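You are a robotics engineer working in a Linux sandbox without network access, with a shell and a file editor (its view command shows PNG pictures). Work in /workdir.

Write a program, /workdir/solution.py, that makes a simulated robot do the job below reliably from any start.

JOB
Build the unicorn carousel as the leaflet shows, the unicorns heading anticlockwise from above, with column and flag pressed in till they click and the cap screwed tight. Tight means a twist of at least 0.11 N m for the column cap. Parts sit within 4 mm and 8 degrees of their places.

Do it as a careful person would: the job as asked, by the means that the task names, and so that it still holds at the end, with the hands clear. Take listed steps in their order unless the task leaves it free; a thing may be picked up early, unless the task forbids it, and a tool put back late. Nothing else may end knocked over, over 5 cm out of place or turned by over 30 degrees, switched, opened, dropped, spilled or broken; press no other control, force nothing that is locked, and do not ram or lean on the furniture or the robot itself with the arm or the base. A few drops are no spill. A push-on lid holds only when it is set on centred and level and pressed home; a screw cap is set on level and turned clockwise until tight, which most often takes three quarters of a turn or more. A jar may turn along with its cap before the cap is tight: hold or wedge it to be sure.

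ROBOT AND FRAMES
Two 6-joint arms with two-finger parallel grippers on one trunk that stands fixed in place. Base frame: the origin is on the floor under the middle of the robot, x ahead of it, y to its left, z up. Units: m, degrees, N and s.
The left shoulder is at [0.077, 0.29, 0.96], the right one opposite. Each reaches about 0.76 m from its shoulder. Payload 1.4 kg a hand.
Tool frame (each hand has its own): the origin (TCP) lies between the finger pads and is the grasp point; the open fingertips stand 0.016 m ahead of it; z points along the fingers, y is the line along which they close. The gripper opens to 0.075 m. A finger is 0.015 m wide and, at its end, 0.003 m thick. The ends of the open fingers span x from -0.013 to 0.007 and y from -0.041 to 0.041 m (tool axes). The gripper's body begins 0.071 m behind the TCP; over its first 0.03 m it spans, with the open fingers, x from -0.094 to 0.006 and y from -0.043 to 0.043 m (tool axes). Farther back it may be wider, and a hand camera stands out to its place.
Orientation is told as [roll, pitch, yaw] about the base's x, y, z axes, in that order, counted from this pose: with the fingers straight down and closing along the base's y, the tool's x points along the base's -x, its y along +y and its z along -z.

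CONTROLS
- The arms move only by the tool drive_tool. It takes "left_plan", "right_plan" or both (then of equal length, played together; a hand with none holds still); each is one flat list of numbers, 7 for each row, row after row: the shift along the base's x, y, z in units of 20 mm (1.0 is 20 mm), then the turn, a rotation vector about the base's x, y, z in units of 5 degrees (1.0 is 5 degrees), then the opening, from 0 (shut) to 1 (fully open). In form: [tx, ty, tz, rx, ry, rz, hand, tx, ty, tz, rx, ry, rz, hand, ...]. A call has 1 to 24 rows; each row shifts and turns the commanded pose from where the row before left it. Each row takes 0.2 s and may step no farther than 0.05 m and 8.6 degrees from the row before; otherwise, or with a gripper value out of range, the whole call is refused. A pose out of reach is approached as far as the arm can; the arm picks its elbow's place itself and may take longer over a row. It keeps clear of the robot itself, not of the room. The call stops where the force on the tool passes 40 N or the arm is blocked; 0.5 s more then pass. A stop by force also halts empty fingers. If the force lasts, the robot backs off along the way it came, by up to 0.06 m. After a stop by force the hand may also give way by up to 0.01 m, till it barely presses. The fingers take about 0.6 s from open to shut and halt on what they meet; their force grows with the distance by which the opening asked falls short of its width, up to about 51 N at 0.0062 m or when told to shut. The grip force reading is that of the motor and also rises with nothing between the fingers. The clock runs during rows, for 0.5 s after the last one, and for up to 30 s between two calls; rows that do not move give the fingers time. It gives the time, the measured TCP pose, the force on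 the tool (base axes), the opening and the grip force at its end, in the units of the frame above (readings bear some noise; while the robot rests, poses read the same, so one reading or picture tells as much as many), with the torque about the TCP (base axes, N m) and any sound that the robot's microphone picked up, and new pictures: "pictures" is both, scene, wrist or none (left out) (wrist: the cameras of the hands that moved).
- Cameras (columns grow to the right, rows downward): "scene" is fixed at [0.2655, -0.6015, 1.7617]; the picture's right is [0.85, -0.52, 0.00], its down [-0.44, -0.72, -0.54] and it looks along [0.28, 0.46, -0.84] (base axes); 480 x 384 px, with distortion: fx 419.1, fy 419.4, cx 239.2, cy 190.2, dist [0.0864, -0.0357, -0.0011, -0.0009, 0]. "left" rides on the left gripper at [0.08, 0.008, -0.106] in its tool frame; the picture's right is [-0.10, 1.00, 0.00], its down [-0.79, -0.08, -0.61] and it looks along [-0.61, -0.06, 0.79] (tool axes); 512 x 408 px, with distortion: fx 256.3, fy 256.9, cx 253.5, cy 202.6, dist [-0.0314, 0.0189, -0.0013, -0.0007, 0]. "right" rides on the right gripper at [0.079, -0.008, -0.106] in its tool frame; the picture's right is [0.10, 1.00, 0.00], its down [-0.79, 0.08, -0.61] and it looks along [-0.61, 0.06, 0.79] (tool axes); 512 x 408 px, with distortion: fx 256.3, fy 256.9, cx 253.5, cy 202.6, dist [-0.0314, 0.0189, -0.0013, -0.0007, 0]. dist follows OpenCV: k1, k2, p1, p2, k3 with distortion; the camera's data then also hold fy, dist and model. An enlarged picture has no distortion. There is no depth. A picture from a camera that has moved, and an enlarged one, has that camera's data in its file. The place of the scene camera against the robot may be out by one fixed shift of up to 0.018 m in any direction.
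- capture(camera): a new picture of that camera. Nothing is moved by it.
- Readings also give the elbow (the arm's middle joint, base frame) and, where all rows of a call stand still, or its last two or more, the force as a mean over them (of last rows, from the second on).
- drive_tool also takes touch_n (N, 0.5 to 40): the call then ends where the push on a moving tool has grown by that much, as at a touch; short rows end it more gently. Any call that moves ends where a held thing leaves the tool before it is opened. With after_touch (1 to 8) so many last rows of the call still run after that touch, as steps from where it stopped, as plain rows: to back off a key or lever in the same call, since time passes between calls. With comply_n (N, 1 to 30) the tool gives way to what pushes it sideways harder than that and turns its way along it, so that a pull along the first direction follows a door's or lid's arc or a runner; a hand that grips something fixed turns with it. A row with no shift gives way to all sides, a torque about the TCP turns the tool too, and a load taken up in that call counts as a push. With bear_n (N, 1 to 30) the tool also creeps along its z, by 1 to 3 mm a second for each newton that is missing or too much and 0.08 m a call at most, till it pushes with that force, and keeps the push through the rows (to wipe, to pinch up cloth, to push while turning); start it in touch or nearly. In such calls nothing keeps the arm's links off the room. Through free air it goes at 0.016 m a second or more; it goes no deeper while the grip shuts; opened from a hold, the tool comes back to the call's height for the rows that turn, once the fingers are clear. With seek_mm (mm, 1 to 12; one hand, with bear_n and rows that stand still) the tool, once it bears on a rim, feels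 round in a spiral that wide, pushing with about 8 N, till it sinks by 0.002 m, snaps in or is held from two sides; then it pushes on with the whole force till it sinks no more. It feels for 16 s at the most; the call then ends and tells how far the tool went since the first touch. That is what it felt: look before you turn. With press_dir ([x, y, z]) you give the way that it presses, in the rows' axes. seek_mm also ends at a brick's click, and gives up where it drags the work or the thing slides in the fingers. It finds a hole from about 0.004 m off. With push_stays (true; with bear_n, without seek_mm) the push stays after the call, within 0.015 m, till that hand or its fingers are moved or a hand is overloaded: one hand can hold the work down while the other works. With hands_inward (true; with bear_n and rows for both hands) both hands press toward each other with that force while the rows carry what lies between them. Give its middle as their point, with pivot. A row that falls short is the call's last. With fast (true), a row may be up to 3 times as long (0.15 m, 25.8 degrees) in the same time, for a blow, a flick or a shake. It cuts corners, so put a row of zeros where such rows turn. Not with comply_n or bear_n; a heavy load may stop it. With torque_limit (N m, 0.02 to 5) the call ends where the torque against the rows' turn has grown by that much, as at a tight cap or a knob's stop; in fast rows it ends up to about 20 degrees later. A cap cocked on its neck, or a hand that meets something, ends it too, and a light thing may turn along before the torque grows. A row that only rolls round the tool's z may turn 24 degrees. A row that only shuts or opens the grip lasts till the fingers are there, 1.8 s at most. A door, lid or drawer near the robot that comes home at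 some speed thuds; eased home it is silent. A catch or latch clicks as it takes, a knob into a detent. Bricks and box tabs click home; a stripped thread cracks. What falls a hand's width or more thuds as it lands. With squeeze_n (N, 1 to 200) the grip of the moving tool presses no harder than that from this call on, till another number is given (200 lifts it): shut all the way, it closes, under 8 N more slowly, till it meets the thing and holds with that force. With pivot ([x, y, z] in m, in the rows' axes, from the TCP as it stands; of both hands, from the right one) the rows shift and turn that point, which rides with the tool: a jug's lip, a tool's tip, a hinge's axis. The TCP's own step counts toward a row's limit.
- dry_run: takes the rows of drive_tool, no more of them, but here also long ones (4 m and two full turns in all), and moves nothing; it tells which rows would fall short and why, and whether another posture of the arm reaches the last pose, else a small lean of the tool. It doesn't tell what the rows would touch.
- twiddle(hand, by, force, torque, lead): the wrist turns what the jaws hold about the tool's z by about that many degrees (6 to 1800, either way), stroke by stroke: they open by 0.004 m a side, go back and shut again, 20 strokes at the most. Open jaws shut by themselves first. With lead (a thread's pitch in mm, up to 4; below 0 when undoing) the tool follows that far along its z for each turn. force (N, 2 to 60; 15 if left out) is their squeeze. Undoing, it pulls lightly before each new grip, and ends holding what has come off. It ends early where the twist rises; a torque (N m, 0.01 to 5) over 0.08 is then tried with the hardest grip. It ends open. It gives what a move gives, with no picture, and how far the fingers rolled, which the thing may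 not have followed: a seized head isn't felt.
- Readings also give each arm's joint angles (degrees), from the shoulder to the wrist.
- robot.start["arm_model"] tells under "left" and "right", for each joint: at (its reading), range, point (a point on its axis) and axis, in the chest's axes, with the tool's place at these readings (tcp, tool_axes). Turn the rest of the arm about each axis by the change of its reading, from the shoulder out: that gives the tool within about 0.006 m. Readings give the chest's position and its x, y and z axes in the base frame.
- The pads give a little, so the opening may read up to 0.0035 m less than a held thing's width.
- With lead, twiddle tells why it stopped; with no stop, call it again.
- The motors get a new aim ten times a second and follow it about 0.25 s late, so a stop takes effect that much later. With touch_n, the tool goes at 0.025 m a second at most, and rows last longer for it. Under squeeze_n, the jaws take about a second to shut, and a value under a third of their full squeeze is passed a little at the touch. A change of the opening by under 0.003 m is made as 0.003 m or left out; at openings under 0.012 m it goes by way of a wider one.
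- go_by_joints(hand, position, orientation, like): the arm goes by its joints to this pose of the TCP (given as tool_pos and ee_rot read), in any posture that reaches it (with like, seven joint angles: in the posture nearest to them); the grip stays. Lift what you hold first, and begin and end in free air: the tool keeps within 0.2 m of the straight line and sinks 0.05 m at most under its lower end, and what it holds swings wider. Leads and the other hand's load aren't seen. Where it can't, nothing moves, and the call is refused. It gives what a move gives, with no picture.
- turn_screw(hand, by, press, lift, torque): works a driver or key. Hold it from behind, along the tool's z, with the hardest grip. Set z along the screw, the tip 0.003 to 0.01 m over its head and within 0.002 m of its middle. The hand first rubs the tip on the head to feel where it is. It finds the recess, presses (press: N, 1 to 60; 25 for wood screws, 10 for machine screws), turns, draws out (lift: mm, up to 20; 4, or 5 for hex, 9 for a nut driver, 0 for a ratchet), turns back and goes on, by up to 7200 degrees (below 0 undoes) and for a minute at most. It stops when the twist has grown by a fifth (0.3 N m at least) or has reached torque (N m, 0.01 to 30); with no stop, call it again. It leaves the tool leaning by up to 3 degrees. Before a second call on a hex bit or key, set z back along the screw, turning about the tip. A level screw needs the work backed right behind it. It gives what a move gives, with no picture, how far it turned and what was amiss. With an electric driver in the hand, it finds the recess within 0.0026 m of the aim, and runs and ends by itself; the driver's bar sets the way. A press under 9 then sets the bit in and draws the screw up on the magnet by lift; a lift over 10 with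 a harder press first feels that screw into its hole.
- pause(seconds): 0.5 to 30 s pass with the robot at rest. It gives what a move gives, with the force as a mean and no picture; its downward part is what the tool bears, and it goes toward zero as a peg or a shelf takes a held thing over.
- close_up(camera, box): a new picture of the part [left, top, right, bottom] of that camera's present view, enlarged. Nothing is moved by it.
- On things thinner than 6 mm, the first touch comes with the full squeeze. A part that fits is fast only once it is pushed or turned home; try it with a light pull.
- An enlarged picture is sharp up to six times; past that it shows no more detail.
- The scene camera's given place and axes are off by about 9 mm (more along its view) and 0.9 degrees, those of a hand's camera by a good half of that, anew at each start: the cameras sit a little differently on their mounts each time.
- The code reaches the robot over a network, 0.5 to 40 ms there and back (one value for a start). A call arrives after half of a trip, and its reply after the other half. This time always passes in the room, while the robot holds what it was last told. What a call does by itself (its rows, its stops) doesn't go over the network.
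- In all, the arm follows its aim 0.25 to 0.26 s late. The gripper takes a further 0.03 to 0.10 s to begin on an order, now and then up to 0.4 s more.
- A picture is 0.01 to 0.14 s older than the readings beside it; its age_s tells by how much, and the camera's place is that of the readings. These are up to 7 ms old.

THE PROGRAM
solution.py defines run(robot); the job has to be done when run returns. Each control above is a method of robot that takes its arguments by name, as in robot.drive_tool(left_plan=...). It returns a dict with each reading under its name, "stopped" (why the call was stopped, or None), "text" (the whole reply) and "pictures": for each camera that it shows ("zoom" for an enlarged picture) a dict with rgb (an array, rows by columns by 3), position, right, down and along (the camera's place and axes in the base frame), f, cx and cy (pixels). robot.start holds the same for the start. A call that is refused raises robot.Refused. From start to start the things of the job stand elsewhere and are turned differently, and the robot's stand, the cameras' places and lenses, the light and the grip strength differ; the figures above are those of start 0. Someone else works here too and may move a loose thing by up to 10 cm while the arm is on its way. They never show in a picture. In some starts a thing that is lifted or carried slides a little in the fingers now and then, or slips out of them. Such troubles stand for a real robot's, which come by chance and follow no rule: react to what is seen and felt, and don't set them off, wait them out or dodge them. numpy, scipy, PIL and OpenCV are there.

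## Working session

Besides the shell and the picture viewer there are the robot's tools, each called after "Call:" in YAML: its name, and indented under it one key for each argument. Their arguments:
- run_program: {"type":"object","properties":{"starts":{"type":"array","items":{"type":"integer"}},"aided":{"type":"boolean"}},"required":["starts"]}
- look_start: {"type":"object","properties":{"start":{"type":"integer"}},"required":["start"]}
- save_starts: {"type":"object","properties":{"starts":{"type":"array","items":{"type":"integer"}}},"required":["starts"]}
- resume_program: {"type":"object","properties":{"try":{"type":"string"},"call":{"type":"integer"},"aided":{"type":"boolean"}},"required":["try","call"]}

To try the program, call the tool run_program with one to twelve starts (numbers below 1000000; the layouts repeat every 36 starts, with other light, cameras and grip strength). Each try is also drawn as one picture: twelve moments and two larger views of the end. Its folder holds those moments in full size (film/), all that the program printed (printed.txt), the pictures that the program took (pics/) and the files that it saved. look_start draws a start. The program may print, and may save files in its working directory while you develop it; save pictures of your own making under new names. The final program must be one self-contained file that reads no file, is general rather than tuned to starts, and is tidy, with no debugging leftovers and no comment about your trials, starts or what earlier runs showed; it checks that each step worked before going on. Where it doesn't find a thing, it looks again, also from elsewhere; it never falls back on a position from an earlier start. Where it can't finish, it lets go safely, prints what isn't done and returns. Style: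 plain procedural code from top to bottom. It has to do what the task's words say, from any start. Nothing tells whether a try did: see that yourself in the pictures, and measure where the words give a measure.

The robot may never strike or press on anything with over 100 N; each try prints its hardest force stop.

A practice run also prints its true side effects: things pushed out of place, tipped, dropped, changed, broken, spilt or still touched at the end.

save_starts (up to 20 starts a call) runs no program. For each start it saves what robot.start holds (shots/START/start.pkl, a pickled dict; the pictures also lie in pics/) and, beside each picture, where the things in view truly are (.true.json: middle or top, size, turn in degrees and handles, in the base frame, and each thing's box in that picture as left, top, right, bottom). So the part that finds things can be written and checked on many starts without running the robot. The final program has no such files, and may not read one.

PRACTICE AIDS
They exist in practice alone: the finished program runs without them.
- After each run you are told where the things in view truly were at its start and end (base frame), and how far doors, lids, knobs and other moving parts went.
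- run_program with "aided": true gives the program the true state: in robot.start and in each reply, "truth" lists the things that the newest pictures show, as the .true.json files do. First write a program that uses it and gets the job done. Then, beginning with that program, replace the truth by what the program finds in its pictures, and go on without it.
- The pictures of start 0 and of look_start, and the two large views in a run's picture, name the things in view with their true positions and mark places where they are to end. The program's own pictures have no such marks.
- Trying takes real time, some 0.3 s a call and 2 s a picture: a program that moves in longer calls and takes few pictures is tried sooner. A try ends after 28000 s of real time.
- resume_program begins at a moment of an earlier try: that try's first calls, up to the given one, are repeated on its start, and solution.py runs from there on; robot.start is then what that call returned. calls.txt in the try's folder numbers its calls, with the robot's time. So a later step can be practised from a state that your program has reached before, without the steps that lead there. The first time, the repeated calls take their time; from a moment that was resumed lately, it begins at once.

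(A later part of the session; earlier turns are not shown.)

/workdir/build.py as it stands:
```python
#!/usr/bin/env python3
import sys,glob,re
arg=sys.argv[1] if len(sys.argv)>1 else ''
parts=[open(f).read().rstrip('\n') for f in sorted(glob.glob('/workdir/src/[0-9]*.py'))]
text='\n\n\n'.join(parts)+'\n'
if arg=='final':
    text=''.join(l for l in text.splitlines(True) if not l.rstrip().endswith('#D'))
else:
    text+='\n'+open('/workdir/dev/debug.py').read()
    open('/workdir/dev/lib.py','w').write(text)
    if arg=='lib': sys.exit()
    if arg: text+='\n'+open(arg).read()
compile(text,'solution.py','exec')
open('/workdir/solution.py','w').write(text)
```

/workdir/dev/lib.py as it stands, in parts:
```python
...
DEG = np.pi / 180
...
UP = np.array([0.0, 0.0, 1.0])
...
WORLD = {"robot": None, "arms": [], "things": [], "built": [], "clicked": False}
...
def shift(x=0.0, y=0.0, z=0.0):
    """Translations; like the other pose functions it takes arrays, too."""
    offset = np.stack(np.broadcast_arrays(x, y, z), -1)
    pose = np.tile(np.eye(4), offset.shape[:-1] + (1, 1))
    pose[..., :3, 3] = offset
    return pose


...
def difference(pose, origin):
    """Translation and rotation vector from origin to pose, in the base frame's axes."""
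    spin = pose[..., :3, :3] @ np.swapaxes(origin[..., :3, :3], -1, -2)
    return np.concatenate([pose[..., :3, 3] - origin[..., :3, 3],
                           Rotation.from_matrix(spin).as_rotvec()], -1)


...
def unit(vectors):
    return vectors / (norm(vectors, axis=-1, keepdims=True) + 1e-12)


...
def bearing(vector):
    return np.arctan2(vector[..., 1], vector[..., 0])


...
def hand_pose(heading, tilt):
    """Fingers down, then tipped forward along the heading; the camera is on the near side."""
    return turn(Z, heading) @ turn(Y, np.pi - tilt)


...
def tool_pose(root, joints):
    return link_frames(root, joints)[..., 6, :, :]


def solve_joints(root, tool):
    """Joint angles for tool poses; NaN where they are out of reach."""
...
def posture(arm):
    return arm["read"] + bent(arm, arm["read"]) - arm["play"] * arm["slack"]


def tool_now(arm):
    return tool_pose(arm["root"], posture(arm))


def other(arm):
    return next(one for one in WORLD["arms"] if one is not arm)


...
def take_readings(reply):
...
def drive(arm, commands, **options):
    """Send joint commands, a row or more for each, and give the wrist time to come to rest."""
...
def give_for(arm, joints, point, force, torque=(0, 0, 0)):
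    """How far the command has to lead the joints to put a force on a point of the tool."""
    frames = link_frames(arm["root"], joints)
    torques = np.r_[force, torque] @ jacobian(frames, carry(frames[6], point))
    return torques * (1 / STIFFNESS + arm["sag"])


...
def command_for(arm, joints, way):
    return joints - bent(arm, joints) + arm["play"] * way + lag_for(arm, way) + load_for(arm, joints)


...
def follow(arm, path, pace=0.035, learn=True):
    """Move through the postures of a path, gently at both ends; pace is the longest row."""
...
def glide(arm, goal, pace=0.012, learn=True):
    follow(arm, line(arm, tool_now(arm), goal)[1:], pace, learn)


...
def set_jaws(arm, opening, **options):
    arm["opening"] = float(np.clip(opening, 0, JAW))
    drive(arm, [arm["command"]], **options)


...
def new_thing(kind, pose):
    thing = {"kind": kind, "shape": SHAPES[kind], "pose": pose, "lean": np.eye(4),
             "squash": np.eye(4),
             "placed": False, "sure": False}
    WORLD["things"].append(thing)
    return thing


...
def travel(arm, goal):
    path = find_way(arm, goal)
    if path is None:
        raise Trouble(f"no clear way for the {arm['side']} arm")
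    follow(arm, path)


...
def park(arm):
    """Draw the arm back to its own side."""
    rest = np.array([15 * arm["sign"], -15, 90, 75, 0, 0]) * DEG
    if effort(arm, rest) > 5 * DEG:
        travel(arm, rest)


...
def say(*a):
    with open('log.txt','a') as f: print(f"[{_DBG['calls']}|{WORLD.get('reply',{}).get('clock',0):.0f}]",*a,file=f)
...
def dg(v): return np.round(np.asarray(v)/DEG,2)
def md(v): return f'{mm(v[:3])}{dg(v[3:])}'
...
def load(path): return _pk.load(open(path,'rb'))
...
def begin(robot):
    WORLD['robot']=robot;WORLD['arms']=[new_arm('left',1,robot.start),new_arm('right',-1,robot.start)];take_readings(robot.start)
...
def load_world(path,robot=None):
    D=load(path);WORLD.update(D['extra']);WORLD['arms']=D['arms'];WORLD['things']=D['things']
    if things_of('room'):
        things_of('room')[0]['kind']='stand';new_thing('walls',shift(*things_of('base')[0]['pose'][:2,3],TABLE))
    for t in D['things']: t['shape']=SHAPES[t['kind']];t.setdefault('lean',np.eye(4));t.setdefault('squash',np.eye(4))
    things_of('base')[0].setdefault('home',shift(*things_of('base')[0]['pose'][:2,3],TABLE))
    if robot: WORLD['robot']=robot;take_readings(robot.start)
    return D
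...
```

```bash
cd /workdir; grep -v -E "settled|aim|gap" runs/054_start3/log.txt | cut -c1-170 | sed -n '22,140p'
```

```text
[145|353] room cap 0.4
[145|353] room crown 0.6
[145|353] room flag 3.0
[145|353] room long straw inf
[145|353] plan long straw left 0.2
[151|377] take long straw left share 0.83 colours 0.94 [ 1.3 -1.1  0.1][ 0.61 -0.43  0.59]
[155|385]   width 10.6 22.1 [-0.3  1.1  0.1][ 0.91 -0.33  0.24]
[165|410] recognise long straw share 0.75 colours 0.78 [403.4 281.2 767.3] lean 1.8 moved 4.0
[165|410] room short straw inf
[165|410] plan short straw right 1.6
[170|425] take short straw right share 0.77 colours 0.92 [-0.2  1.1  0. ][ 0.2  -0.34  0.  ]
[173|431]   width 10.2 22.3 [ 0.2 -2.4 -1.3][-0.25 -0.   -0.48]
[183|452] recognise short straw share 0.77 colours 0.98 [ 389.7 -331.1  752.9] lean 90.2 moved 19.5
[183|452] room long straw 1.0
[183|452] room short straw 0.3
[183|452] saved s02
[183|452] PUT disc real 171
[183|452] plan disc right 1.5
[186|459] take disc right share 0.94 colours 0.95 [-0.3  0.6 -0.1][-0.17 -0.25 -0.  ]
[189|466]   width 47.6 17.0 [-0.3  0.3  0.1][ 0.12  0.1  -0.73]
[193|478] watch seen 1.00 0.93 across 1.00 [-79.2 240.7 153.5]
[193|478] right [ 40.64  25.02 115.51  12.39  -0.32   0.36]
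[195|478]   axle 0.81 0.80 [246 243] base [0.  0.  0.2][ 0.01  0.01 -0.  ] cam [-0.5  1.3  0.9][-0.01 -0.04 -0.02]
[195|478] look disc [0.85 0.85] [107  61] [ 2.2  2.4 -1.4][ 0.48 -0.7  -0.03]
[200|484]   axle 0.81 0.79 [247 231] base [-0.1  0.1  0.2][ 0.03  0.02 -0.  ] cam [-0.5  1.3  0.8][ 0.03 -0.02 -0.02]
[200|484] look disc [0.8  0.84] [108  62] [0.4 0.2 0.8][ 0.05 -0.28  0.  ]
[201|486] plunge -2.2 [ 0.    0.86  0.   -0.25  0.    0.  ] [-3.   -2.6   2.4  -0.02  0.05  0.02]
[203|486]   axle 0.84 0.83 [237 228] base [-0.1 -0.1  0.2][ 0.04  0.02 -0.  ] cam [-0.5  1.2  0.9][ 0.04  0.03 -0.02]
[203|486] look disc [0.78 0.84] [108  58] [ 0.1  0.1 -0.1][ 0.19 -0.11  0.  ]
[203|486] engage [-0.15  0.37 -2.29]
[204|488] plunge -5.6 [ 0.    0.55 -0.03 -0.19 -0.    0.  ] [-3.2  -1.1   0.5   0.03  0.   -0.02]
[206|488]   axle 0.87 0.80 [234 232] base [-0.6 -0.7  0.2][ 0.04  0.01 -0.  ] cam [-0.5  1.1  0.8][ 0.03  0.01 -0.03]
[206|488] look disc [0.83 0.83] [108  58] [0. 0. 0.][-0.05 -0.14  0.  ]
[206|488] engage [-0.07  0.04 -5.58]
[207|491] lower 1 0.2 [-0.   0.9  0.2][-0.17 -0.08  0.14] [-0.2  -0.8   4.2  -0.02 -0.05 -0.02]
[209|491]   axle 0.90 0.82 [266 230] base [-0.   0.2  0.3][ 0.03  0.07 -0.  ] cam [-0.3  1.1  1. ][0.02 0.01 0.01]
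[209|491] look disc [0.89 0.91] [93 56] [ 0.1 -0.1  0.1][0.   0.17 1.05]
[209|491] seat 1 [ 0.4  -0.32  0.21]
[213|496]   axle 0.83 0.84 [293 277] base [-0.2  0.3  0.2][ 0.01  0.04 -0.  ] cam [-0.6  1.5  0.7][-0.03  0.01 -0.01]
[213|496] look disc [0.94 0.94] [97 72] [-0.1  0.6 -0. ][-0.3  -0.83 -6.05]
[213|496] ON share 0.89 colours 0.94 of 0.91 [-0.1  0.6 -0. ][-0.3  -0.83 -6.05]
[213|496] saved w01
[213|496] saved s03
[213|496] PUT deck real 195
[213|496] plan deck right 0.3
[217|506] take deck right share 0.80 colours 0.89 [1.6 1.9 0.7][ 0.07 -0.03  0.04]
[220|513]   width 49.8 33.0 [-0.3  0.5  0.9][0.08 0.2  0.22]
[224|526] watch seen 1.00 0.88 across 0.98 [ 75.7 225.1 162.1]
[224|526] right [ 44.47  18.92 125.12   0.57  13.47  19.73]
[226|526]   axle 0.81 0.91 [ 64 151] base [ 0.4 -0.6  0.7][-0.21  0.03 -0.  ] cam [0.2 0.3 1. ][0.21 0.03 0.01]
[226|526] look deck [0.81 0.8 ] [366 304] [-0.   0.2 -1.1][ 0.11 -0.09 -0.95]
[231|532]   axle 0.79 0.89 [ 72 132] base [0.2 0.2 0.4][-0.17  0.   -0.  ] cam [0.2 0.2 0.9][0.26 0.   0.02]
[231|532] look deck [0.81 0.81] [367 302] [0.2 0.3 0.1][ 0.05 -0.07  0.02]
[232|535] plunge -1.2 [ 0.    0.58 -0.06  0.13 -0.    0.  ] [-2.1  -3.    1.5  -0.05  0.04  0.  ]
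[234|535]   axle 0.76 0.88 [ 69 124] base [0.2 0.  0.2][-0.14 -0.   -0.  ] cam [0.2 0.2 0.8][ 0.27 -0.01  0.02]
[234|535] look deck [0.83 0.8 ] [366 303] [0. 0. 0.][ 0.01 -0.03  0.5 ]
[234|535] engage [ 1.09  1.18 -1.12]
[235|537] plunge -4.2 [ 0.    0.58 -0.09 -0.21 -0.    0.  ] [-2.1  -2.7  -0.8   0.06 -0.06  0.  ]
[237|537]   axle 0.73 0.84 [ 61 106] base [-0.8 -0.8 -0.2][-0.17 -0.    0.  ] cam [0.  0.  0.5][ 0.26 -0.02  0.01]
[237|537] look deck [0.84 0.79] [366 304] [ 0.  0. -0.][ 0.01 -0.02  0.25]
[237|537] engage [ 0.27  0.27 -4.19]
[238|539] lower 2 0.6 [ 0.7 -0.1  0.6][-0.12  0.35 -0.08] [-1.1   0.1   4.   -0.01  0.02  0.04]
[240|539]   axle 0.69 0.67 [22 57] base [ 0.2 -0.   0.4][-0.13  0.09 -0.  ] cam [0.2 0.7 1.1][ 0.12 -0.07 -0.  ]
[240|539] look deck [0.85 0.81] [364 300] [ 0. -0.  0.][-0.02 -0.02  0.7 ]
[240|539] seat 2 [-0.36  0.07  0.22]
[244|544]   axle 0.62 0.70 [19 59] base [-0.2  0.7  0. ][-0.19  0.07 -0.  ] cam [0.1 0.9 1. ][ 0.23 -0.07 -0.03]
[244|544] look deck [0.84 0.81] [408 388] [0.  0.7 0.1][-0.01 -0.09  1.19]
[244|544] ON share 0.82 colours 0.87 of 0.94 [0.  0.7 0.1][-0.01 -0.09  1.19]
[244|544] saved w02
[244|544] saved s04
[244|544] PUT column real 224
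[244|544] plan column right 3.7
[249|556] take column right share 0.65 colours 0.39 [ 1.4  0.2 -0.6][ 0.31 -0.38 -0.17]
[253|565]   width 40.6 16.3 [ 0.2 -0.4  0.1][-0.06  0.06 -0.19]
[258|582] watch seen 1.00 1.00 across 0.91 [120.4 218.5  99.4]
[258|582] right [ 66.47  57.03  84.63  70.66  69.61 -56.53]
[260|582]   axle 0.76 0.84 [147 441] base [-1.1 -1.7 -0. ][-0.05  0.04  0.  ] cam [-1.1 -0.3  0.6][ 0.07 -0.05 -0.14]
[260|582]   spin found -28 [20. 19. 11. -3.]
[260|582] look column [0.61 0.81] [180  68] [-0.7 -0.7  1.4][-0.63 -0.44 -0.5 ]
[265|589]   axle 0.73 0.91 [165 374] base [ 0.3 -0.4  0.4][-0.19  0.13  0.  ] cam [-0.9 -0.2  0.2][-0.06 -0.01 -0.12]
[265|589] look column [0.93 0.72] [178  74] [-0.1  0.8  0.7][-0.03 -0.09  0.12]
[272|600]   axle 0.71 0.90 [161 376] base [ 0.2 -0.  -0.1][-0.16  0.1   0.  ] cam [-1.  -0.5  0.2][ 0.01 -0.03 -0.12]
[272|600] look column [0.93 0.72] [179  74] [ 0.   0.1 -0.1][ 0.06 -0.    0.11]
[273|602] plunge -1.5 [ 0.01  0.92 -0.14  0.69  0.01  0.02] [ 0.5  -5.4   2.1   0.07  0.06 -0.04]
[275|602]   axle 0.77 0.90 [137 370] base [-0.1 -0.5 -0.7][-0.11  0.08  0.  ] cam [-1.1 -1.  -0. ][ 0.09 -0.09 -0.11]
[275|602] look column [0.98 0.71] [178  77] [ 0.1 -0.  -0.2][0.09 0.   0.28]
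[275|602] engage [-1.31  0.47 -1.29]
[276|604] plunge -1.6 [ 0.    0.07 -0.07  0.   -0.    0.  ] [-1.9  -0.7   1.9   0.02  0.02 -0.03]
[278|604]   axle 0.76 0.91 [138 370] base [ 0.   0.1 -0.9][-0.14  0.09  0.  ] cam [-1.2 -0.9 -0.2][ 0.11 -0.08 -0.06]
[278|604] look column [0.96 0.7 ] [179  76] [-0.   0.1  0.1][-0.01  0.01  0.41]
[278|604] engage [-1.28  0.5  -1.29]
[281|606]   axle 0.72 0.91 [134 379] base [ 0.   0.4 -0.6][-0.16  0.1  -0.  ] cam [-1.  -0.6  0. ][ 0.07 -0.15 -0.13]
[281|606] look column [0.96 0.73] [179  75] [-0.   0.  -0.1][0.06 0.04 0.64]
[284|609]   axle 0.72 0.90 [163 373] base [-0.2 -0.2  0. ][-0.2   0.11  0.  ] cam [-1.1 -0.5  0.1][-0.04 -0.   -0.11]
[284|609] look column [0.9  0.71] [181  75] [-0.  -0.1  0.2][-0.11 -0.05  0.09]
[285|611] plunge -1.4 [ 0.    0.43  0.   -0.48  0.    0.  ] [ 0.2  -3.4   2.1  -0.06  0.03  0.01]
[287|611]   axle 0.77 0.90 [165 368] base [-0.  -0.1  0.1][-0.21  0.15 -0.  ] cam [-1.1 -0.5 -0.1][-0.11 -0.03 -0.13]
[287|611] look column [0.92 0.69] [181  77] [-0. -0.  0.][ 0.02 -0.01  0.19]
[287|611] engage [ 1.28  0.27 -1.33]
[288|613] plunge -3.2 [ 0.    0.31  0.   -0.01  0.    0.01] [-0.2  -1.2   1.5  -0.04  0.03  0.01]
[290|613]   axle 0.78 0.91 [160 359] base [-0.  -0.   0.1][-0.22  0.15  0.  ] cam [-0.9 -0.5 -0. ][-0.08 -0.02 -0.12]
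[290|613] look column [0.7  0.71] [181  82] [-0.   0.1 -1.8][0.84 0.53 0.01]
[290|613] engage [ 0.49  0.22 -5.51]
[291|616] lower 17 -2.9 [-1.7 -1.  -2.9][-0.24  1.03 -0.79] [ 1.   -1.7  16.2   0.01 -0.25  0.12]
[293|616]   axle 0.78 0.90 [151 343] base [-1.2 -0.3 -3.7][-0.11  0.17 -0.  ] cam [-2.3 -2.2 -3.1][ 0.19  0.11 -0.16]
[293|616] look column [0.8  0.76] [156  59] [ 0.  -0.7  1.6][-0.88 -0.58 -0.05]
[293|616] seat 17 [-1.54 -0.19  2.83]
[294|620] EVENT right ['heard: snap']
[294|620] lower 19 0.3 [-1.5 -1.3  0.3][-0.75  0.86 -0.14] [ 1.6   0.6  16.7   0.03 -0.43  0.12]
[298|623]   axle 0.74 0.89 [134 274] base [-1.9 -3.8  0. ][-0.03 -0.02 -0.  ] cam [-1.3 -0.4  0.4][ 0.06 -0.05 -0.14]
[298|623] look column [0.54 0.61] [189 106] [-2.5 -5.1  1.3][-0.74  0.06 -1.15]
[298|623] ON share 0.55 colours 0.43 of 0.47 [-2.5 -5.1  1.3][-0.74  0.06 -1.15]
[298|623] saved w03
[298|623] saved s05
[298|623] choose pole 0.2 0.0
[298|623] PUT pole real 281
[298|623] plan pole right 0.2
[304|644] take pole right share 0.78 colours 0.00 [ 0.6 13.4  1.9][5.31 0.07 0.02]
[306|649] EVENT right ['heard: pop']
```

```bash
cd /workdir; grep -v -E "settled|aim|gap" runs/054_start3/log.txt | cut -c1-170 | sed -n '141,175p'; grep -v -E "settled|aim|gap" runs/054_start3/log.txt | cut -c1-170 | sed -n '1,21p'
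```

```text
[308|652]   width 38.8 13.1 [ 4.   0.2 -1. ][-0.01 -0.91  1.11]
[308|652] MISHAP the hand is not holding the pole properly
[314|663]   axle 0.12 0.12 [348 369] base [ 0.2 -1.2 -1.6][ 0.01 -0.02 -0.  ] cam [-1.   0.4  0.4][0.15 0.18 0.13]
[314|663]   axle 0.13 0.13 [347 372] base [-1.4  3.5  1.4][-0.16 -0.09 -0.  ] cam [ 0.5 -0.7  1. ][-0.   -0.18 -0.15]
[314|663]   axle 0.14 0.11 [346 369] base [-3.8  2.1  0.5][-0.12 -0.03  0.  ] cam [ 1.  -0.5  0.2][ 0.21 -0.11 -0.15]
[314|663]   axle 0.18 0.18 [334 363] base [13.2  8.4  2.1][-0.14  0.21  0.  ] cam [-1.3 -0.4 -2. ][-0.04  0.56 -0.03]
[314|663]   axle 0.16 0.19 [332 362] base [15.4  9.8  0.9][-0.06  0.33  0.  ] cam [-0.8 -0.4 -2. ][ 0.02  0.46 -0.08]
[314|663] carousel moved [-120. -112.    0.]
[314|663]   axle 0.07 0.07 [32 76] base [-1.   0.1  0.4][-0.01 -0.02  0.  ] cam [ 0.   0.1 -0.1][ 0.03 -0.07  0.01]
[314|663]   axle 0.05 0.17 [30 55] base [-3.4 -2.   0.2][ 0.05 -0.1  -0.  ] cam [0.4 2.3 0.1][ 0.44 -0.03  0.29]
[314|663]   axle 0.05 0.17 [30 59] base [-3.1 -3.5  0.1][ 0.08 -0.17 -0.  ] cam [-0.3  1.5 -0. ][0.21 0.32 0.21]
[314|663]   axle 0.07 0.19 [30 59] base [-1.7 -5.3 -0.1][ 0.01 -0.16 -0.01] cam [-0.4  1.   0.1][0.24 0.37 0.2 ]
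[314|663]   axle 0.11 0.18 [28 56] base [-4. -6. -0.][ 0.01 -0.01 -0.  ] cam [-0.2  0.6 -0. ][0.13 0.08 0.09]
[314|663] MISHAP the carousel is not as it was
[319|673]   axle 0.10 0.12 [365 331] base [2.7 0.2 0.3][-0.11  0.11  0.  ] cam [ 0.3  1.7 -0.3][ 0.41  0.36 -0.03]
[319|673]   axle 0.10 0.13 [365 331] base [ 4.   1.4 -0.1][ 0.05  0.04 -0.  ] cam [-1.7 -0.4  0.5][-0.07  0.26  0.39]
[319|673]   axle 0.12 0.11 [366 332] base [ 4.8 -0.3 -0.4][-0.02 -0.11 -0.  ] cam [-0.   0.6 -0.3][0.12 0.25 0.03]
[319|673]   axle 0.08 0.17 [357 319] base [15.  -5.3 -0.5][-0.05  0.    0.  ] cam [-0.6  0.  -0.9][0.   0.32 0.1 ]
[319|673]   axle 0.07 0.18 [360 321] base [16.8 -6.7 -1.3][ 0.11  0.16 -0.  ] cam [-0.6 -0.6 -0.1][-0.25 -0.01  0.17]
[319|673] carousel moved [104. -76.   0.]
[319|673]   axle 0.26 0.17 [332 302] base [-4.   0.9  2. ][ 0.05 -0.27  0.  ] cam [ 0.5 -0.6 -0.3][-0.2  -0.13 -0.19]
[319|673]   axle 0.20 0.21 [343 316] base [-6.4  7.5  0.4][-0.25 -0.21 -0.  ] cam [ 1.5 -2.4  0.5][-0.41 -0.23 -0.5 ]
[319|673]   axle 0.23 0.22 [344 309] base [-7.1 10.3 -0.8][-0.15  0.01 -0.  ] cam [ 1.  -1.5  0.4][-0.24 -0.25 -0.31]
[319|673]   axle 0.24 0.22 [343 305] base [-10.7   9.4   0.6][ 0.06 -0.11  0.  ] cam [ 1.8 -0.1  0.5][-0.06 -0.54 -0.33]
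[319|673]   axle 0.26 0.23 [341 310] base [-8.  13.3 -2.2][-0.1   0.07 -0.  ] cam [ 0.7 -1.2  0.6][-0.12 -0.23 -0.24]
[319|673] MISHAP the carousel is not as it was
[323|683]   axle 0.13 0.22 [326 338] base [-1.4 -0.3 -0.5][ 0.02 -0.05 -0.  ] cam [-0.4  1.4 -1. ][0.36 0.04 0.15]
[323|683]   axle 0.18 0.22 [327 339] base [-5.7 -3.2 -1.6][ 0.23 -0.12  0.  ] cam [ 1.   0.9 -0.4][ 0.25 -0.19  0.2 ]
[323|683]   axle 0.16 0.22 [327 339] base [-6.3 -4.5 -0.9][ 0.18 -0.07  0.  ] cam [ 1.   0.5 -0.6][ 0.17 -0.18  0.14]
[323|683]   axle 0.14 0.25 [327 339] base [-6.7 -5.4 -0.5][ 0.15 -0.05  0.  ] cam [ 0.9  0.4 -0.5][ 0.13 -0.16  0.11]
[323|683]   axle 0.15 0.22 [326 343] base [-12.   -0.7  -0. ][ 0.07 -0.03  0.  ] cam [-0.6  1.6 -0.4][0.42 0.14 0.12]
[323|683] carousel moved [-12.  20.   0.]
[323|683]   axle 0.17 0.18 [316 355] base [1.9 2.3 4.7][-0.37  0.27 -0.  ] cam [-0.3 -1.3 -0.6][-0.17  0.05 -0.18]
[323|683]   axle 0.14 0.19 [326 341] base [-5.8  4.1 -0.5][-0.05 -0.13  0.  ] cam [1.7 0.1 1.1][-0.19 -0.52  0.06]
[323|683]   axle 0.15 0.20 [328 340] base [-6.   4.5 -0.6][-0.03 -0.09  0.  ] cam [1.7 0.1 1.3][-0.12 -0.47  0.06]
[26|62] cal left 0 [2.  1.  1.5 1.1 2.8 0.9 1.7 2.1 1.5] [135.28 126.51 130.58]
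[49|119] cal right 0 [2.  1.  1.5 1.1 2.8 0.9 1.7 2.1 1.5 1.5 1.5 0.9 0.7 0.9 0.9 0.5 2.  1.1] [108.66 109.54 116.7 ]
[89|218] leaflet 0.95 [699.5 -49.  874.1]
[94|229] recognise deck share 0.77 colours 1.00 [ 483.2 -422.5  763.4] lean 0.1 moved 5.0
[100|243] recognise canopy share 0.85 colours 0.61 [484.5 373.6 776.2] lean 5.6 moved 3.4
[105|256] recognise column share 0.82 colours 0.49 [ 259.  -239.9  770. ] lean 90.7 moved 110.7
[105|256] board 0.89 [407.1 252.9 743. ]
[105|256] board 0.88 [ 385.5 -346.9  743.2]
[105|256] unicorn board 0.85 -2.93
[105|256] pole board 0.85 0.46
[105|256] purple [ 1.83 -1.13  1.91 -0.66]
[110|272] recognise disc share 0.80 colours 1.00 [ 306.2 -547.7  744.9] lean 0.5 moved 1.0
[116|288] recognise cap share 0.77 colours 0.91 [485.  227.2 760.9] lean 0.7 moved 14.9
[122|303] recognise crown share 0.84 colours 0.66 [518.1 -45.7 752.1] lean 0.1 moved 2.9
[128|317] recognise flag share 0.85 colours 0.98 [216.8 435.8 742.8] lean 96.0 moved 3.3
[133|329] recognise long straw share 0.84 colours 0.84 [266.9 -57.6 760.1] lean 0.2 moved 1.0
[137|336] recognise short straw share 0.86 colours 0.95 [ 319.8 -242.9  756. ] lean 0.1 moved 3.0
[141|344] recognise long straw share 0.75 colours 0.79 [ 215.  -224.9  759.7] lean 0.4 moved 1.5
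[145|353] recognise short straw share 0.75 colours 0.92 [ 226.2 -170.4  747.1] lean 0.4 moved 3.0
[145|353] saved s01
[145|353] room canopy 0.4
```

View /workdir/runs/054_start3/film.png

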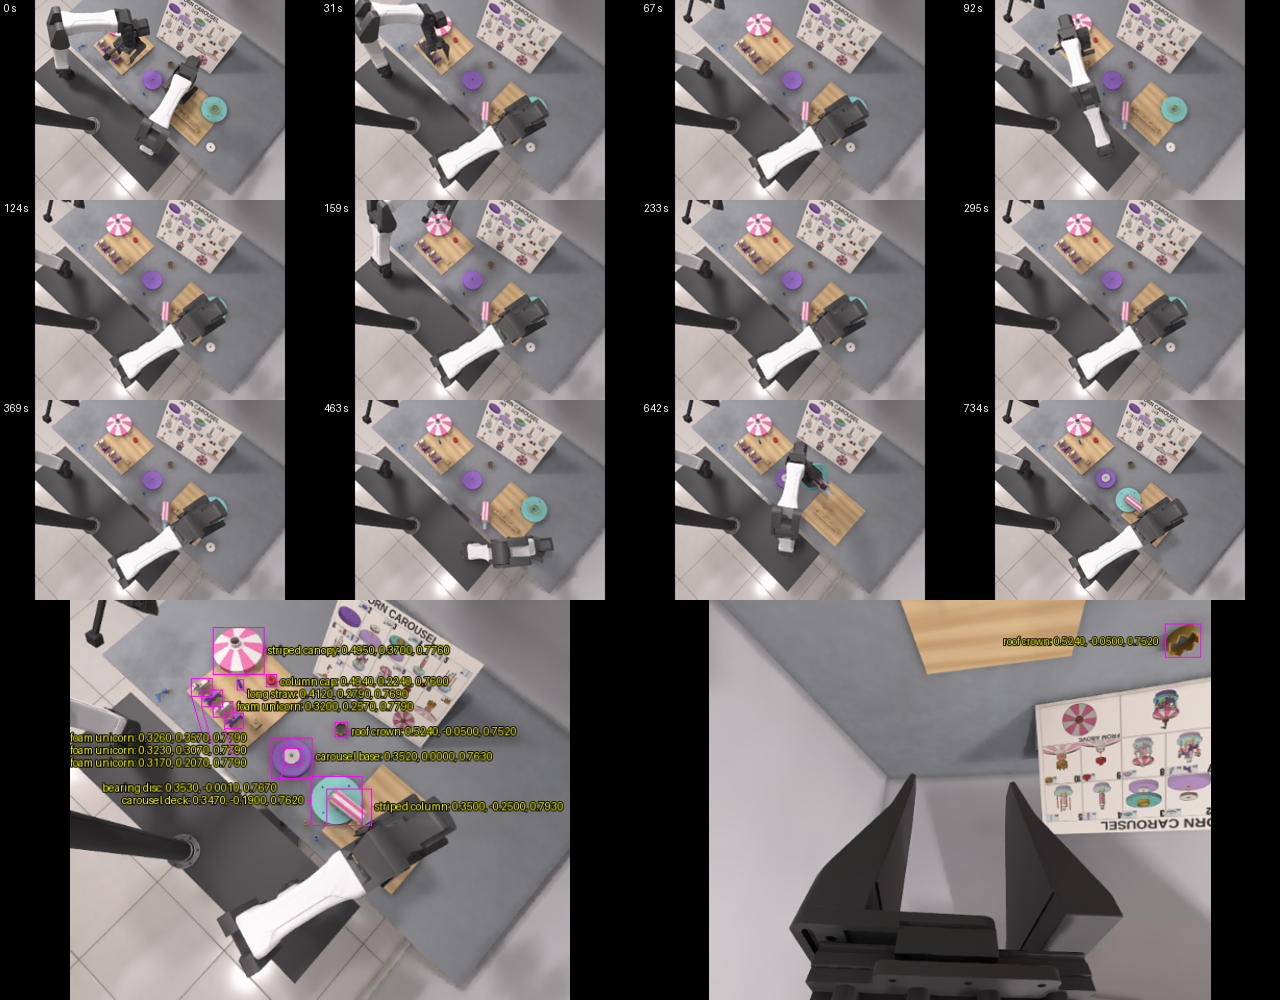

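```bash
cd /workdir; cat > dev/o1.py <<'EOF'
from lib import *
load_world('/workdir/runs/054_start0/w02.pkl')
arm=WORLD['arms'][1]
for q in ([16.59,47.51,104.14,-47.61,-44.68,-8.96],[66.47,57.03,84.63,70.66,69.61,-56.53]):
    q=np.array(q)*DEG
    for F in (17,19,25):
        g=give_for(arm,q,np.zeros(3),-F*UP)
        print(F,dg(g),md(difference(tool_pose(arm['root'],q+g),tool_pose(arm['root'],q))), dg(q+g))
EOF
./py o1.py; grep -n -B2 -A12 "lower 17" runs/023_start5/log.txt | cut -c1-170 | head -30; grep -E "^\[.*\] (right|left) \[" runs/023_start5/log.txt; sed -n 400,408p runs/054_start0/calls.txt; grep -rn "blocked" runs/*/log.txt | cut -c1-150 | head
```

```text
17 [ 0.06  7.17  4.3   9.87  2.72 -0.02] [ -55.6  -22.1 -118.8][-6.88 20.19 -2.57] [ 16.65  54.68 108.44 -37.74 -41.96  -8.98]
19 [ 0.06  8.01  4.8  11.03  3.04 -0.03] [ -64.2  -25.3 -131.3][-7.75 22.55 -2.85] [ 16.65  55.52 108.94 -36.58 -41.64  -8.99]
25 [ 0.08 10.54  6.32 14.51  4.01 -0.03] [ -92.3  -35.6 -166.9][-10.44  29.59  -3.64] [ 16.67  58.05 110.46 -33.1  -40.67  -8.99]
17 [  0.05   4.57   1.55  -3.94 -15.43  -0.02] [-24.8 -26.2 -72.2][ 3.43 12.62 -8.44] [ 66.52  61.6   86.18  66.72  54.18 -56.55]
19 [  0.06   5.11   1.73  -4.4  -17.25  -0.02] [-28.5 -29.2 -80.2][ 3.83 14.08 -9.46] [ 66.53  62.14  86.36  66.26  52.36 -56.55]
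25 [  0.07   6.73   2.27  -5.79 -22.7   -0.03] [ -40.6  -38.1 -103.9][  5.02  18.45 -12.57] [ 66.54  63.76  86.9   64.87  46.91 -56.56]
[32|558] right [ 50.14  41.19 118.46 -56.4   59.56  11.18]
400 769.3 s drive_tool
401 769.3 s close_up
402 769.4 s close_up
403 772.8 s drive_tool
404 772.8 s close_up
405 772.9 s close_up
406 777.2 s drive_tool
407 778.9 s drive_tool
408 783.9 s drive_tool
runs/019_start4/log.txt:3:[87|207] EVENT right stopped in row 16 (right hand): the arm was blocked; the commanded pose is now the measured one None
runs/020_start4/log.txt:23:stopped in row 16 (right hand): the arm was blocked; the commanded pose is now the measured one
runs/054_start0/log.txt:271:[406|777] EVENT right ['stopped in row 15 (right hand): the arm was blocked; the commanded pose is now the measured one']
runs/054_start0/log.txt:272:[406|777] MISHAP the right arm was stopped: stopped in row 15 (right hand): the arm was blocked; the commanded pose is now
```

```bash
cd /workdir; cat > dev/t_x.py <<'EOF'
def run(robot):
    begin(robot)
    arm=WORLD['arms'][0]
    new_thing("stand", np.eye(4))
    park(other(arm))
    tip=np.array([0.002,0,0.015])
    for (x,y,z),tilt,rate in (((0.36,0.06,0.74),50,1),((0.42,0.04,0.74),8,1),((0.555,0.0,0.7617),40,1),((0.555,0.0,0.7617),40,0)):
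        p=np.array([x,y,z]);tool=shift(*p)@hand_pose(bearing(p-arm['root'][:3,3]),tilt*DEG)@shift(*-tip)
        set_jaws(arm,0.0,squeeze_n=10)
        travel(arm,solve_joints(arm['root'],shift(z=.08)@tool))
        glide(arm,shift(z=-.008)@tool,learn=False)
        q=posture(arm);way=np.array([0,1,0,0,0,0]);say('posture',dg(q))
        base=command_for(arm,q,way)
        try:
            for F in list(range(3,16,3))+(list(range(16,34)) if rate else []):
                drive(arm,[base+give_for(arm,q,tip,-F*UP)])
                d=difference(tool_pose(arm['stand'],arm['command']),tool_pose(arm['stand'],arm['read']))
                say(F,f'{norm(d[:3])*1000:.0f} mm {norm(d[3:])/DEG:.1f} deg',dg(arm['command']-arm['read']),arm['wrench'][:3])
            if not rate:
                d=unit(d[:3])
                for n in (20,24,28):
                    r=robot.drive_tool(left_plan=[0,0,0,0,0,0,0]*20,bear_n=n,press_dir=[0,0,-1],push_stays=True);take_readings(r)
                    say('bear',n,arm['wrench'][:3],dg(arm['read']-q),[l for l in r['text'].splitlines() if not l.startswith(('left_','right_','chest'))])
                return
            drive(arm,[base+give_for(arm,q,tip,-F*UP) for F in (20,10,0)])
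        except Stopped as e: say('stopped at',F,arm['wrench'][:3])
        glide(arm,shift(z=.08)@tool_now(arm))
EOF
./build.py dev/t_x.py
```

```text
(no output)
```

Call:
run_program:
  starts: [0]

```text
start 0: the program ran to its end; ended at 130 s after 81 calls; force stops 0; side effects: merry base is still touched; picture: runs/055_start0/film.png
truly, at the start (base frame, m): carousel base middle [0.592, -0.027, 0.763], turned -73.0 degrees; bearing disc middle [0.679, -0.226, 0.754], turned -39.0 degrees; carousel deck middle [0.736, -0.44, 0.764], turned -144.0 degrees; carousel pole middle [0.544, -0.281, 0.811], turned -89.0 degrees; long straw middle [0.427, -0.12, 0.76], turned -94.0 degrees; foam unicorn middle [0.502, 0.33, 0.779], turned -175.0 degrees; carousel pole middle [0.545, -0.331, 0.811], turned -89.0 degrees; short straw middle [0.4, -0.39, 0.749], turned -148.0 degrees; foam unicorn middle [0.507, 0.28, 0.779], turned -175.0 degrees; carousel pole middle [0.546, -0.381, 0.811], turned -89.0 degrees; long straw middle [0.564, -0.197, 0.745], turned -1.0 degrees; foam unicorn middle [0.511, 0.23, 0.779], turned -175.0 degrees; carousel pole middle [0.547, -0.431, 0.811], turned -89.0 degrees; short straw middle [0.572, -0.488, 0.758], turned -89.0 degrees; foam unicorn middle [0.516, 0.18, 0.779], turned -175.0 degrees; striped canopy middle [0.682, 0.376, 0.775], turned -94.0 degrees
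truly, at the end (base frame, m): carousel base middle [0.613, -0.04, 0.763], turned -74.0 degrees; bearing disc middle [0.679, -0.226, 0.754], turned -39.0 degrees; carousel deck middle [0.736, -0.44, 0.764], turned -144.0 degrees; carousel pole middle [0.544, -0.281, 0.811], turned -89.0 degrees; long straw middle [0.427, -0.12, 0.76], turned -94.0 degrees; foam unicorn middle [0.502, 0.33, 0.779], turned -175.0 degrees; carousel pole middle [0.545, -0.331, 0.811], turned -89.0 degrees; short straw middle [0.4, -0.39, 0.749], turned -148.0 degrees; foam unicorn middle [0.507, 0.28, 0.779], turned -175.0 degrees; carousel pole middle [0.546, -0.381, 0.811], turned -89.0 degrees; long straw middle [0.564, -0.197, 0.745], turned -1.0 degrees; carousel pole middle [0.547, -0.431, 0.811], turned -89.0 degrees; short straw middle [0.572, -0.488, 0.758], turned -89.0 degrees; foam unicorn middle [0.516, 0.18, 0.779], turned -175.0 degrees; striped canopy middle [0.682, 0.376, 0.775], turned -94.0 degrees; roof crown middle [0.499, 0.381, 0.757], turned 149.0 degrees
```

```bash
cd /workdir; ./lg 055 '^$' 330
```

```text
[4|16] posture [-38.66  34.46 147.85 -51.79   0.07   0.06]
[5|17] 3 10 mm 1.8 deg [ 0.33  0.46  0.27  1.03  0.17 -0.02] [-1.   0.8  2.8]
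[6|18] 6 13 mm 2.2 deg [ 0.2   0.55  0.54  1.12  0.17 -0.04] [ 1.  -0.5  1.7]
[7|19] 9 12 mm 2.1 deg [ 0.05  0.76  0.34  0.98  0.04 -0.1 ] [-0.1 -0.6  3.2]
[8|20] 12 12 mm 1.9 deg [ 0.05  1.08  0.32  0.48 -0.02 -0.1 ] [-0.7 -0.8  3.1]
[9|22] 15 11 mm 2.0 deg [-0.17  0.76  0.07  1.17 -0.02 -0.11] [-0.4 -1.5  1.9]
[10|23] 16 11 mm 1.9 deg [-0.13  0.93  0.23  0.7  -0.03 -0.09] [-0.4 -0.9  3. ]
[11|24] 17 11 mm 1.9 deg [-0.02  0.83  0.14  0.93  0.03 -0.09] [-0.5  0.2  2.9]
[12|25] 18 10 mm 1.7 deg [-0.04  0.71  0.31  0.65  0.03 -0.1 ] [ 1.1 -1.2  2.8]
[13|26] 19 11 mm 2.0 deg [ 0.04  0.88  0.28  0.81  0.06 -0.02] [0.6 0.1 1.7]
[14|27] 20 11 mm 1.7 deg [-0.02  0.88  0.39  0.41 -0.   -0.09] [0.5 0.  3.2]
[15|28] 21 12 mm 2.0 deg [-0.04  1.02  0.31  0.64 -0.03 -0.1 ] [-0.6 -0.3  2.9]
[16|29] 22 10 mm 1.5 deg [ 0.02  1.01  0.26  0.24 -0.05 -0.08] [ 0.  -0.7  1.8]
[17|30] 23 11 mm 1.7 deg [ 0.05  0.97  0.39  0.38 -0.05 -0.06] [0.  0.2 2.3]
[18|32] 24 12 mm 2.0 deg [ 0.11  0.71  0.48  0.79 -0.04 -0.04] [ 0.2 -0.8  2.4]
[19|33] 25 11 mm 1.5 deg [-0.03  0.97  0.59 -0.02 -0.07 -0.1 ] [-0.3  0.   2.1]
[20|34] 26 12 mm 1.8 deg [ 0.07  0.83  0.63  0.38 -0.06 -0.05] [ 0.7 -0.8  3. ]
[21|35] 27 11 mm 1.8 deg [ 0.05  0.52  0.49  0.79 -0.06 -0.06] [ 0.2 -0.2  2. ]
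[22|36] 28 10 mm 1.8 deg [-0.04  0.65  0.34  0.82 -0.07 -0.1 ] [ 1.2 -1.2  2.1]
[23|37] 29 10 mm 1.6 deg [ 0.    0.8   0.41  0.38 -0.09 -0.08] [-0.3 -0.6  2.6]
[24|38] 30 10 mm 1.7 deg [-0.06  0.72  0.43  0.56 -0.12 -0.11] [ 0.1 -0.8  1.9]
[25|40] 31 8 mm 1.6 deg [ 0.15  0.52  0.21  0.83 -0.05 -0.01] [0.7 0.1 2. ]
[26|41] 32 9 mm 1.6 deg [ 0.02  0.5   0.38  0.75 -0.12 -0.07] [ 0.  -0.7  2.5]
[27|42] 33 10 mm 1.7 deg [-0.01  0.52  0.41  0.8  -0.15 -0.09] [-0.8  0.2  2.4]
[32|55] posture [-35.7   53.88  77.73  40.72   0.08  -0.06]
[33|57] 3 19 mm 2.2 deg [ 0.05  2.16  0.27 -0.22 -0.01 -0.04] [-1.7  0.9  6.3]
[34|58] 6 29 mm 3.4 deg [ 0.11  3.09  0.68 -0.35 -0.01 -0.07] [-4.8  4.2  7.5]
[35|59] 9 39 mm 4.7 deg [ 0.03  4.01  1.15 -0.49 -0.03 -0.15] [-2.9  1.1 11.2]
[36|60] 12 49 mm 5.6 deg [ 0.01  4.62  2.2  -1.22 -0.03 -0.11] [-4.6  2.  14.4]
[37|61] 15 59 mm 6.9 deg [ 0.03  5.53  2.64 -1.29 -0.04 -0.1 ] [-2.3  2.3 17.4]
[38|62] 16 63 mm 7.3 deg [ 0.02  5.83  2.78 -1.32 -0.04 -0.1 ] [-3.3  1.4 17.8]
[39|63] 17 66 mm 7.7 deg [ 0.01  6.15  2.92 -1.35 -0.06 -0.1 ] [ 1.  -0.9 20.3]
[40|64] 18 69 mm 8.1 deg [ 0.    6.45  3.1  -1.43 -0.15 -0.11] [ 1.1 -1.8 20.1]
[41|66] 19 73 mm 8.6 deg [ 0.01  6.74  3.26 -1.44 -0.15 -0.1 ] [-2.2  1.1 21.2]
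[42|67] 20 76 mm 9.0 deg [ 0.05  7.05  3.4  -1.47 -0.06 -0.13] [-2.4  1.  22.9]
[43|68] 21 79 mm 9.4 deg [-0.02  7.36  3.55 -1.5  -0.16 -0.12] [-3.  -0.5 23.6]
[44|69] 22 83 mm 9.7 deg [ 0.02  7.5   4.   -1.84 -0.15 -0.15] [-2.8  0.5 24.4]
[45|70] 23 84 mm 9.8 deg [ 0.03  7.82  3.8  -1.87 -0.16 -0.09] [ 1.4 -1.1 25.4]
[46|71] 24 87 mm 10.2 deg [ 0.05  8.11  3.99 -1.93 -0.07 -0.08] [-0.2 -1.4 26. ]
[47|72] 25 91 mm 10.6 deg [ 0.04  8.45  4.08 -1.93 -0.16 -0.14] [ 0.1 -0.5 25.9]
[48|73] 26 94 mm 11.0 deg [ 0.04  8.74  4.24 -1.97 -0.17 -0.14] [-0.1  0.2 28.3]
[49|74] 27 95 mm 11.1 deg [ 0.05  8.76  4.52 -2.17 -0.17 -0.13] [-2.3  1.5 28.4]
[50|76] 28 97 mm 11.3 deg [ 0.04  8.82  4.7  -2.18 -0.17 -0.14] [-1.5  0.3 28.2]
[51|77] 29 100 mm 11.8 deg [ 0.06  9.16  4.8  -2.18 -0.18 -0.12] [ 2.3 -1.5 30.1]
[52|78] 30 103 mm 12.1 deg [ 0.06  9.37  4.93 -2.22 -0.18 -0.12] [ 1.1 -2.4 31.1]
[53|79] 31 106 mm 12.5 deg [ 0.06  9.67  5.09 -2.26 -0.18 -0.12] [-1.5 -0.2 31.8]
[54|80] EVENT left ['stopped in row 3 (left hand): the arm was blocked (hand on something outside); the commanded pose is now the measured one']
[54|80] stopped at 32 [ 1.6 -0.1  6. ]
[58|89] posture [-31.21  54.44  80.19   4.78  -0.01  -0.26]
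[59|91] 3 25 mm 3.4 deg [ 0.11  2.09 -0.04  1.31  0.04 -0.01] [-3.9  3.3  6.6]
[60|92] 6 48 mm 6.5 deg [ 0.11  3.32  0.67  2.55 -0.03 -0.05] [-6.2  4.2 10. ]
[61|93] 9 70 mm 9.7 deg [ 0.08  4.49  1.5   3.69 -0.03 -0.01] [-5.9  4.  14.3]
[62|94] 12 92 mm 12.9 deg [ 0.03  5.69  2.25  4.95 -0.04 -0.03] [-7.5  4.1 17.3]
[63|95] 15 114 mm 16.0 deg [ 0.01  6.87  3.01  6.16 -0.04 -0.04] [-9.2  4.4 21.9]
[64|96] 16 121 mm 17.1 deg [ 0.06  7.2   3.42  6.44 -0.06 -0.05] [-8.7  6.4 23.2]
[65|97] 17 128 mm 18.1 deg [ 0.07  7.55  3.74  6.83 -0.06 -0.05] [-10.1   5.   24.1]
[66|98] 18 135 mm 19.1 deg [ 0.09  7.84  4.24  7.   -0.06 -0.04] [-9.1  5.2 26.6]
[67|100] 19 142 mm 20.1 deg [ 0.05  8.2   4.53  7.35 -0.12 -0.06] [-8.8  3.4 25.8]
[68|101] 20 147 mm 20.9 deg [ 0.07  8.56  4.54  7.85 -0.12 -0.05] [-5.6  3.  26.4]
[69|102] EVENT left ['stopped in row 3 (left hand): the arm was blocked (hand on something outside); the commanded pose is now the measured one']
[69|102] stopped at 21 [-2.   0.8  6.6]
[73|111] posture [-31.21  54.72  79.93   4.35   0.02  -0.21]
[74|112] 3 23 mm 3.0 deg [-0.02  2.12 -0.43  1.34 -0.02 -0.01] [-4.2  2.4  6.4]
[75|113] 6 45 mm 6.1 deg [ 0.09  3.18  0.65  2.23 -0.01 -0.01] [-9.4  4.9 11.1]
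[76|114] 9 68 mm 9.2 deg [ 0.13  4.37  1.54  3.27 -0.01  0.01] [-8.2  4.2 14.3]
[77|115] 12 90 mm 12.4 deg [ 0.04  5.59  2.21  4.64 -0.1  -0.07] [-6.6  3.7 18. ]
[78|116] 15 112 mm 15.6 deg [ 0.04  6.72  3.07  5.86 -0.1  -0.07] [-8.9  5.9 22.5]
[78|121] bear 20 [-8.9  5.5 20.3] [-0.08  0.18 -0.54  0.01  0.09  0.  ] ['clock: 120.8', "left joints allow a turn about the tool's z of: [120.0, -120.0]", 'stops so far: 2']
[78|125] bear 24 [-10.4   5.5  25.4] [-0.13  0.5  -1.03  0.14  0.08 -0.02] ['clock: 125.3', "left joints allow a turn about the tool's z of: [120.0, -120.0]", 'stops so far: 2']
[78|130] bear 28 [-1.2  0.4  2.5] [  0.11   9.6   -7.   -21.16  -0.22  -0.16] ['clock: 130.3', "left joints allow a turn about the tool's z of: [120.0, -120.0]", 'stops so far: 3', 'stopped in row 20 (left hand): the arm was blocked (hand on something outside); the commanded pose is now the measured one']
```

```bash
cd /workdir; df -h . | tail -1; du -sh runs; cat > dev/t_x.py <<'EOF'
def run(robot):
    begin(robot)
    arm,oth=WORLD['arms']
    new_thing("stand", np.eye(4))
    def lags(tag):
        q=np.array([-15,-15,90,60,0,0])*DEG
        follow(oth,[q+8*DEG],learn=False);follow(oth,[q],learn=False);say(tag,dg(oth['command']-oth['read']))
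    park(oth);lags('first');lags('again')
    tip=np.array([0.002,0,0.015])
    p=np.array([0.555,0.0,0.7617]);tool=shift(*p)@hand_pose(bearing(p-arm['root'][:3,3]),40*DEG)@shift(*-tip)
    set_jaws(arm,0.0,squeeze_n=10)
    travel(arm,solve_joints(arm['root'],shift(z=.08)@tool))
    glide(arm,shift(z=-.008)@tool,learn=False)
    q=posture(arm);way=np.array([0,1,0,0,0,0]);say('posture',dg(q))
    base=command_for(arm,q,way)
    try:
        for F in (22,26,30):
            drive(arm,[base+give_for(arm,q,tip,-f*UP) for f in (F,F,F,F,F,3)])
            say(F,arm['wrench'][:3],dg(posture(arm)-q))
        drive(arm,[base+give_for(arm,q,tip,-f*UP) for f in (23,)*9])
    except Stopped as e: say('stopped at',F,arm['wrench'][:3])
    glide(arm,shift(z=.08)@tool_now(arm))
    lags('after stop');lags('again')
    follow(oth,[np.array([-15,-15,90,105,0,0])*DEG],learn=False)
    lags('after reach');lags('again')
EOF
./build.py dev/t_x.py
```

```text
/dev/vda        252G  2.9G   79G   4% /
1.4G	runs
```

Call:
run_program:
  starts: [0]

```text
start 0: the program ran to its end; ended at 52 s after 20 calls; force stops 0; side effects: none; picture: runs/056_start0/film.png
truly, at the start (base frame, m): carousel base middle [0.592, -0.027, 0.763], turned -73.0 degrees; bearing disc middle [0.679, -0.226, 0.754], turned -39.0 degrees; carousel deck middle [0.736, -0.44, 0.764], turned -144.0 degrees; carousel pole middle [0.544, -0.281, 0.811], turned -89.0 degrees; long straw middle [0.427, -0.12, 0.76], turned -94.0 degrees; foam unicorn middle [0.502, 0.33, 0.779], turned -175.0 degrees; carousel pole middle [0.545, -0.331, 0.811], turned -89.0 degrees; short straw middle [0.4, -0.39, 0.749], turned -148.0 degrees; foam unicorn middle [0.507, 0.28, 0.779], turned -175.0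 degrees; carousel pole middle [0.546, -0.381, 0.811], turned -89.0 degrees; long straw middle [0.564, -0.197, 0.745], turned -1.0 degrees; foam unicorn middle [0.511, 0.23, 0.779], turned -175.0 degrees; carousel pole middle [0.547, -0.431, 0.811], turned -89.0 degrees; short straw middle [0.572, -0.488, 0.758], turned -89.0 degrees; foam unicorn middle [0.516, 0.18, 0.779], turned -175.0 degrees; striped canopy middle [0.682, 0.376, 0.775], turned -94.0 degrees
truly, at the end (base frame, m): carousel base middle [0.593, -0.028, 0.763], turned -73.0 degrees; bearing disc middle [0.679, -0.226, 0.754], turned -39.0 degrees; carousel deck middle [0.736, -0.44, 0.764], turned -144.0 degrees; carousel pole middle [0.544, -0.281, 0.811], turned -89.0 degrees; long straw middle [0.427, -0.12, 0.76], turned -94.0 degrees; foam unicorn middle [0.502, 0.33, 0.779], turned -175.0 degrees; carousel pole middle [0.545, -0.331, 0.811], turned -89.0 degrees; short straw middle [0.4, -0.39, 0.749], turned -148.0 degrees; foam unicorn middle [0.507, 0.28, 0.779], turned -175.0 degrees; carousel pole middle [0.546, -0.381, 0.811], turned -89.0 degrees; long straw middle [0.564, -0.197, 0.745], turned -1.0 degrees; foam unicorn middle [0.511, 0.23, 0.779], turned -175.0 degrees; carousel pole middle [0.547, -0.431, 0.811], turned -89.0 degrees; short straw middle [0.572, -0.488, 0.758], turned -89.0 degrees; foam unicorn middle [0.516, 0.18, 0.779], turned -175.0 degrees; striped canopy middle [0.682, 0.376, 0.775], turned -94.0 degrees
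```

```bash
cd /workdir; ./lg 056 '^$' 330
```

```text
[3|6] first [-0.68 -0.98 -0.78 -0.92 -1.04 -0.75]
[5|11] again [-0.46 -1.01 -0.76 -1.2  -0.69 -0.66]
[8|23] posture [-31.41  54.35  80.4    4.58   0.15   0.44]
[9|26] 22 [ 0.3 -0.9  6.3] [ 0.   -0.1   0.97 -1.5  -0.    0.  ]
[10|28] EVENT left ['stopped in row 7 (left hand): the arm was blocked (hand on something outside); the commanded pose is now the measured one']
[10|28] stopped at 26 [-1.9  1.6  7.4]
[13|35] after stop [-1.17 -1.93 -0.74 -2.18 -1.87 -1.6 ]
[15|39] again [-0.46 -1.49 -1.7  -2.   -1.26 -1.13]
[16|41] EVENT right ['right hand out of reach, approached as far as the arm can: row 7 (row 7: joint 4 at its end (1 is at the shoulder); short by 0.025 m and 6.0 degrees)']
[18|46] after reach [ -0.98  -1.44 -14.76  29.51  -1.84  -1.72]
[20|52] again [ -1.37  -1.56 -14.47  29.56  -2.16  -1.54]
```

```bash
cd /workdir; python3 -c "
import pickle
s=pickle.load(open('shots/0/start.pkl','rb'))
for side in ('left','right'):
  m=s['arm_model'][side]
  print([ (j['range']) for j in (m['joints'] if 'joints' in m else m)])
"; grep -h "out of reach, appr" runs/0[2-5]*/log.txt | cut -c1-220 | head -20
```

```text
[445|852] EVENT left ['left hand out of reach, approached as far as the arm can: row 1 (row 1: joint 4 at its end (1 is at the shoulder); short by 0.007 m and 2.0 degrees)']
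[448|855] EVENT left ['left hand out of reach, approached as far as the arm can: row 4 (row 4: joint 4 at its end (1 is at the shoulder); short by 0.01 m and 7.0 degrees)']
[451|862] EVENT left ['left hand out of reach, approached as far as the arm can: row 7 (row 7: joint 4, 6 at its end (1 is at the shoulder); short by 0.017 m and 2.0 degrees)']
[454|863] EVENT left ['left hand out of reach, approached as far as the arm can: row 1 (row 1: joint 4, 6 at its end (1 is at the shoulder); short by 0.017 m and 7.0 degrees)']
[460|877] EVENT left ['left hand out of reach, approached as far as the arm can: row 1 (row 1: joint 4 at its end (1 is at the shoulder); short by 0.006 m and 2.0 degrees)']
[16|41] EVENT right ['right hand out of reach, approached as far as the arm can: row 7 (row 7: joint 4 at its end (1 is at the shoulder); short by 0.025 m and 6.0 degrees)']Traceback (most recent call last):
  File "<string>", line 6, in <module>
    print([ (j['range']) for j in (m['joints'] if 'joints' in m else m)])
             ~^^^^^^^^^
TypeError: string indices must be integers, not 'str'
```

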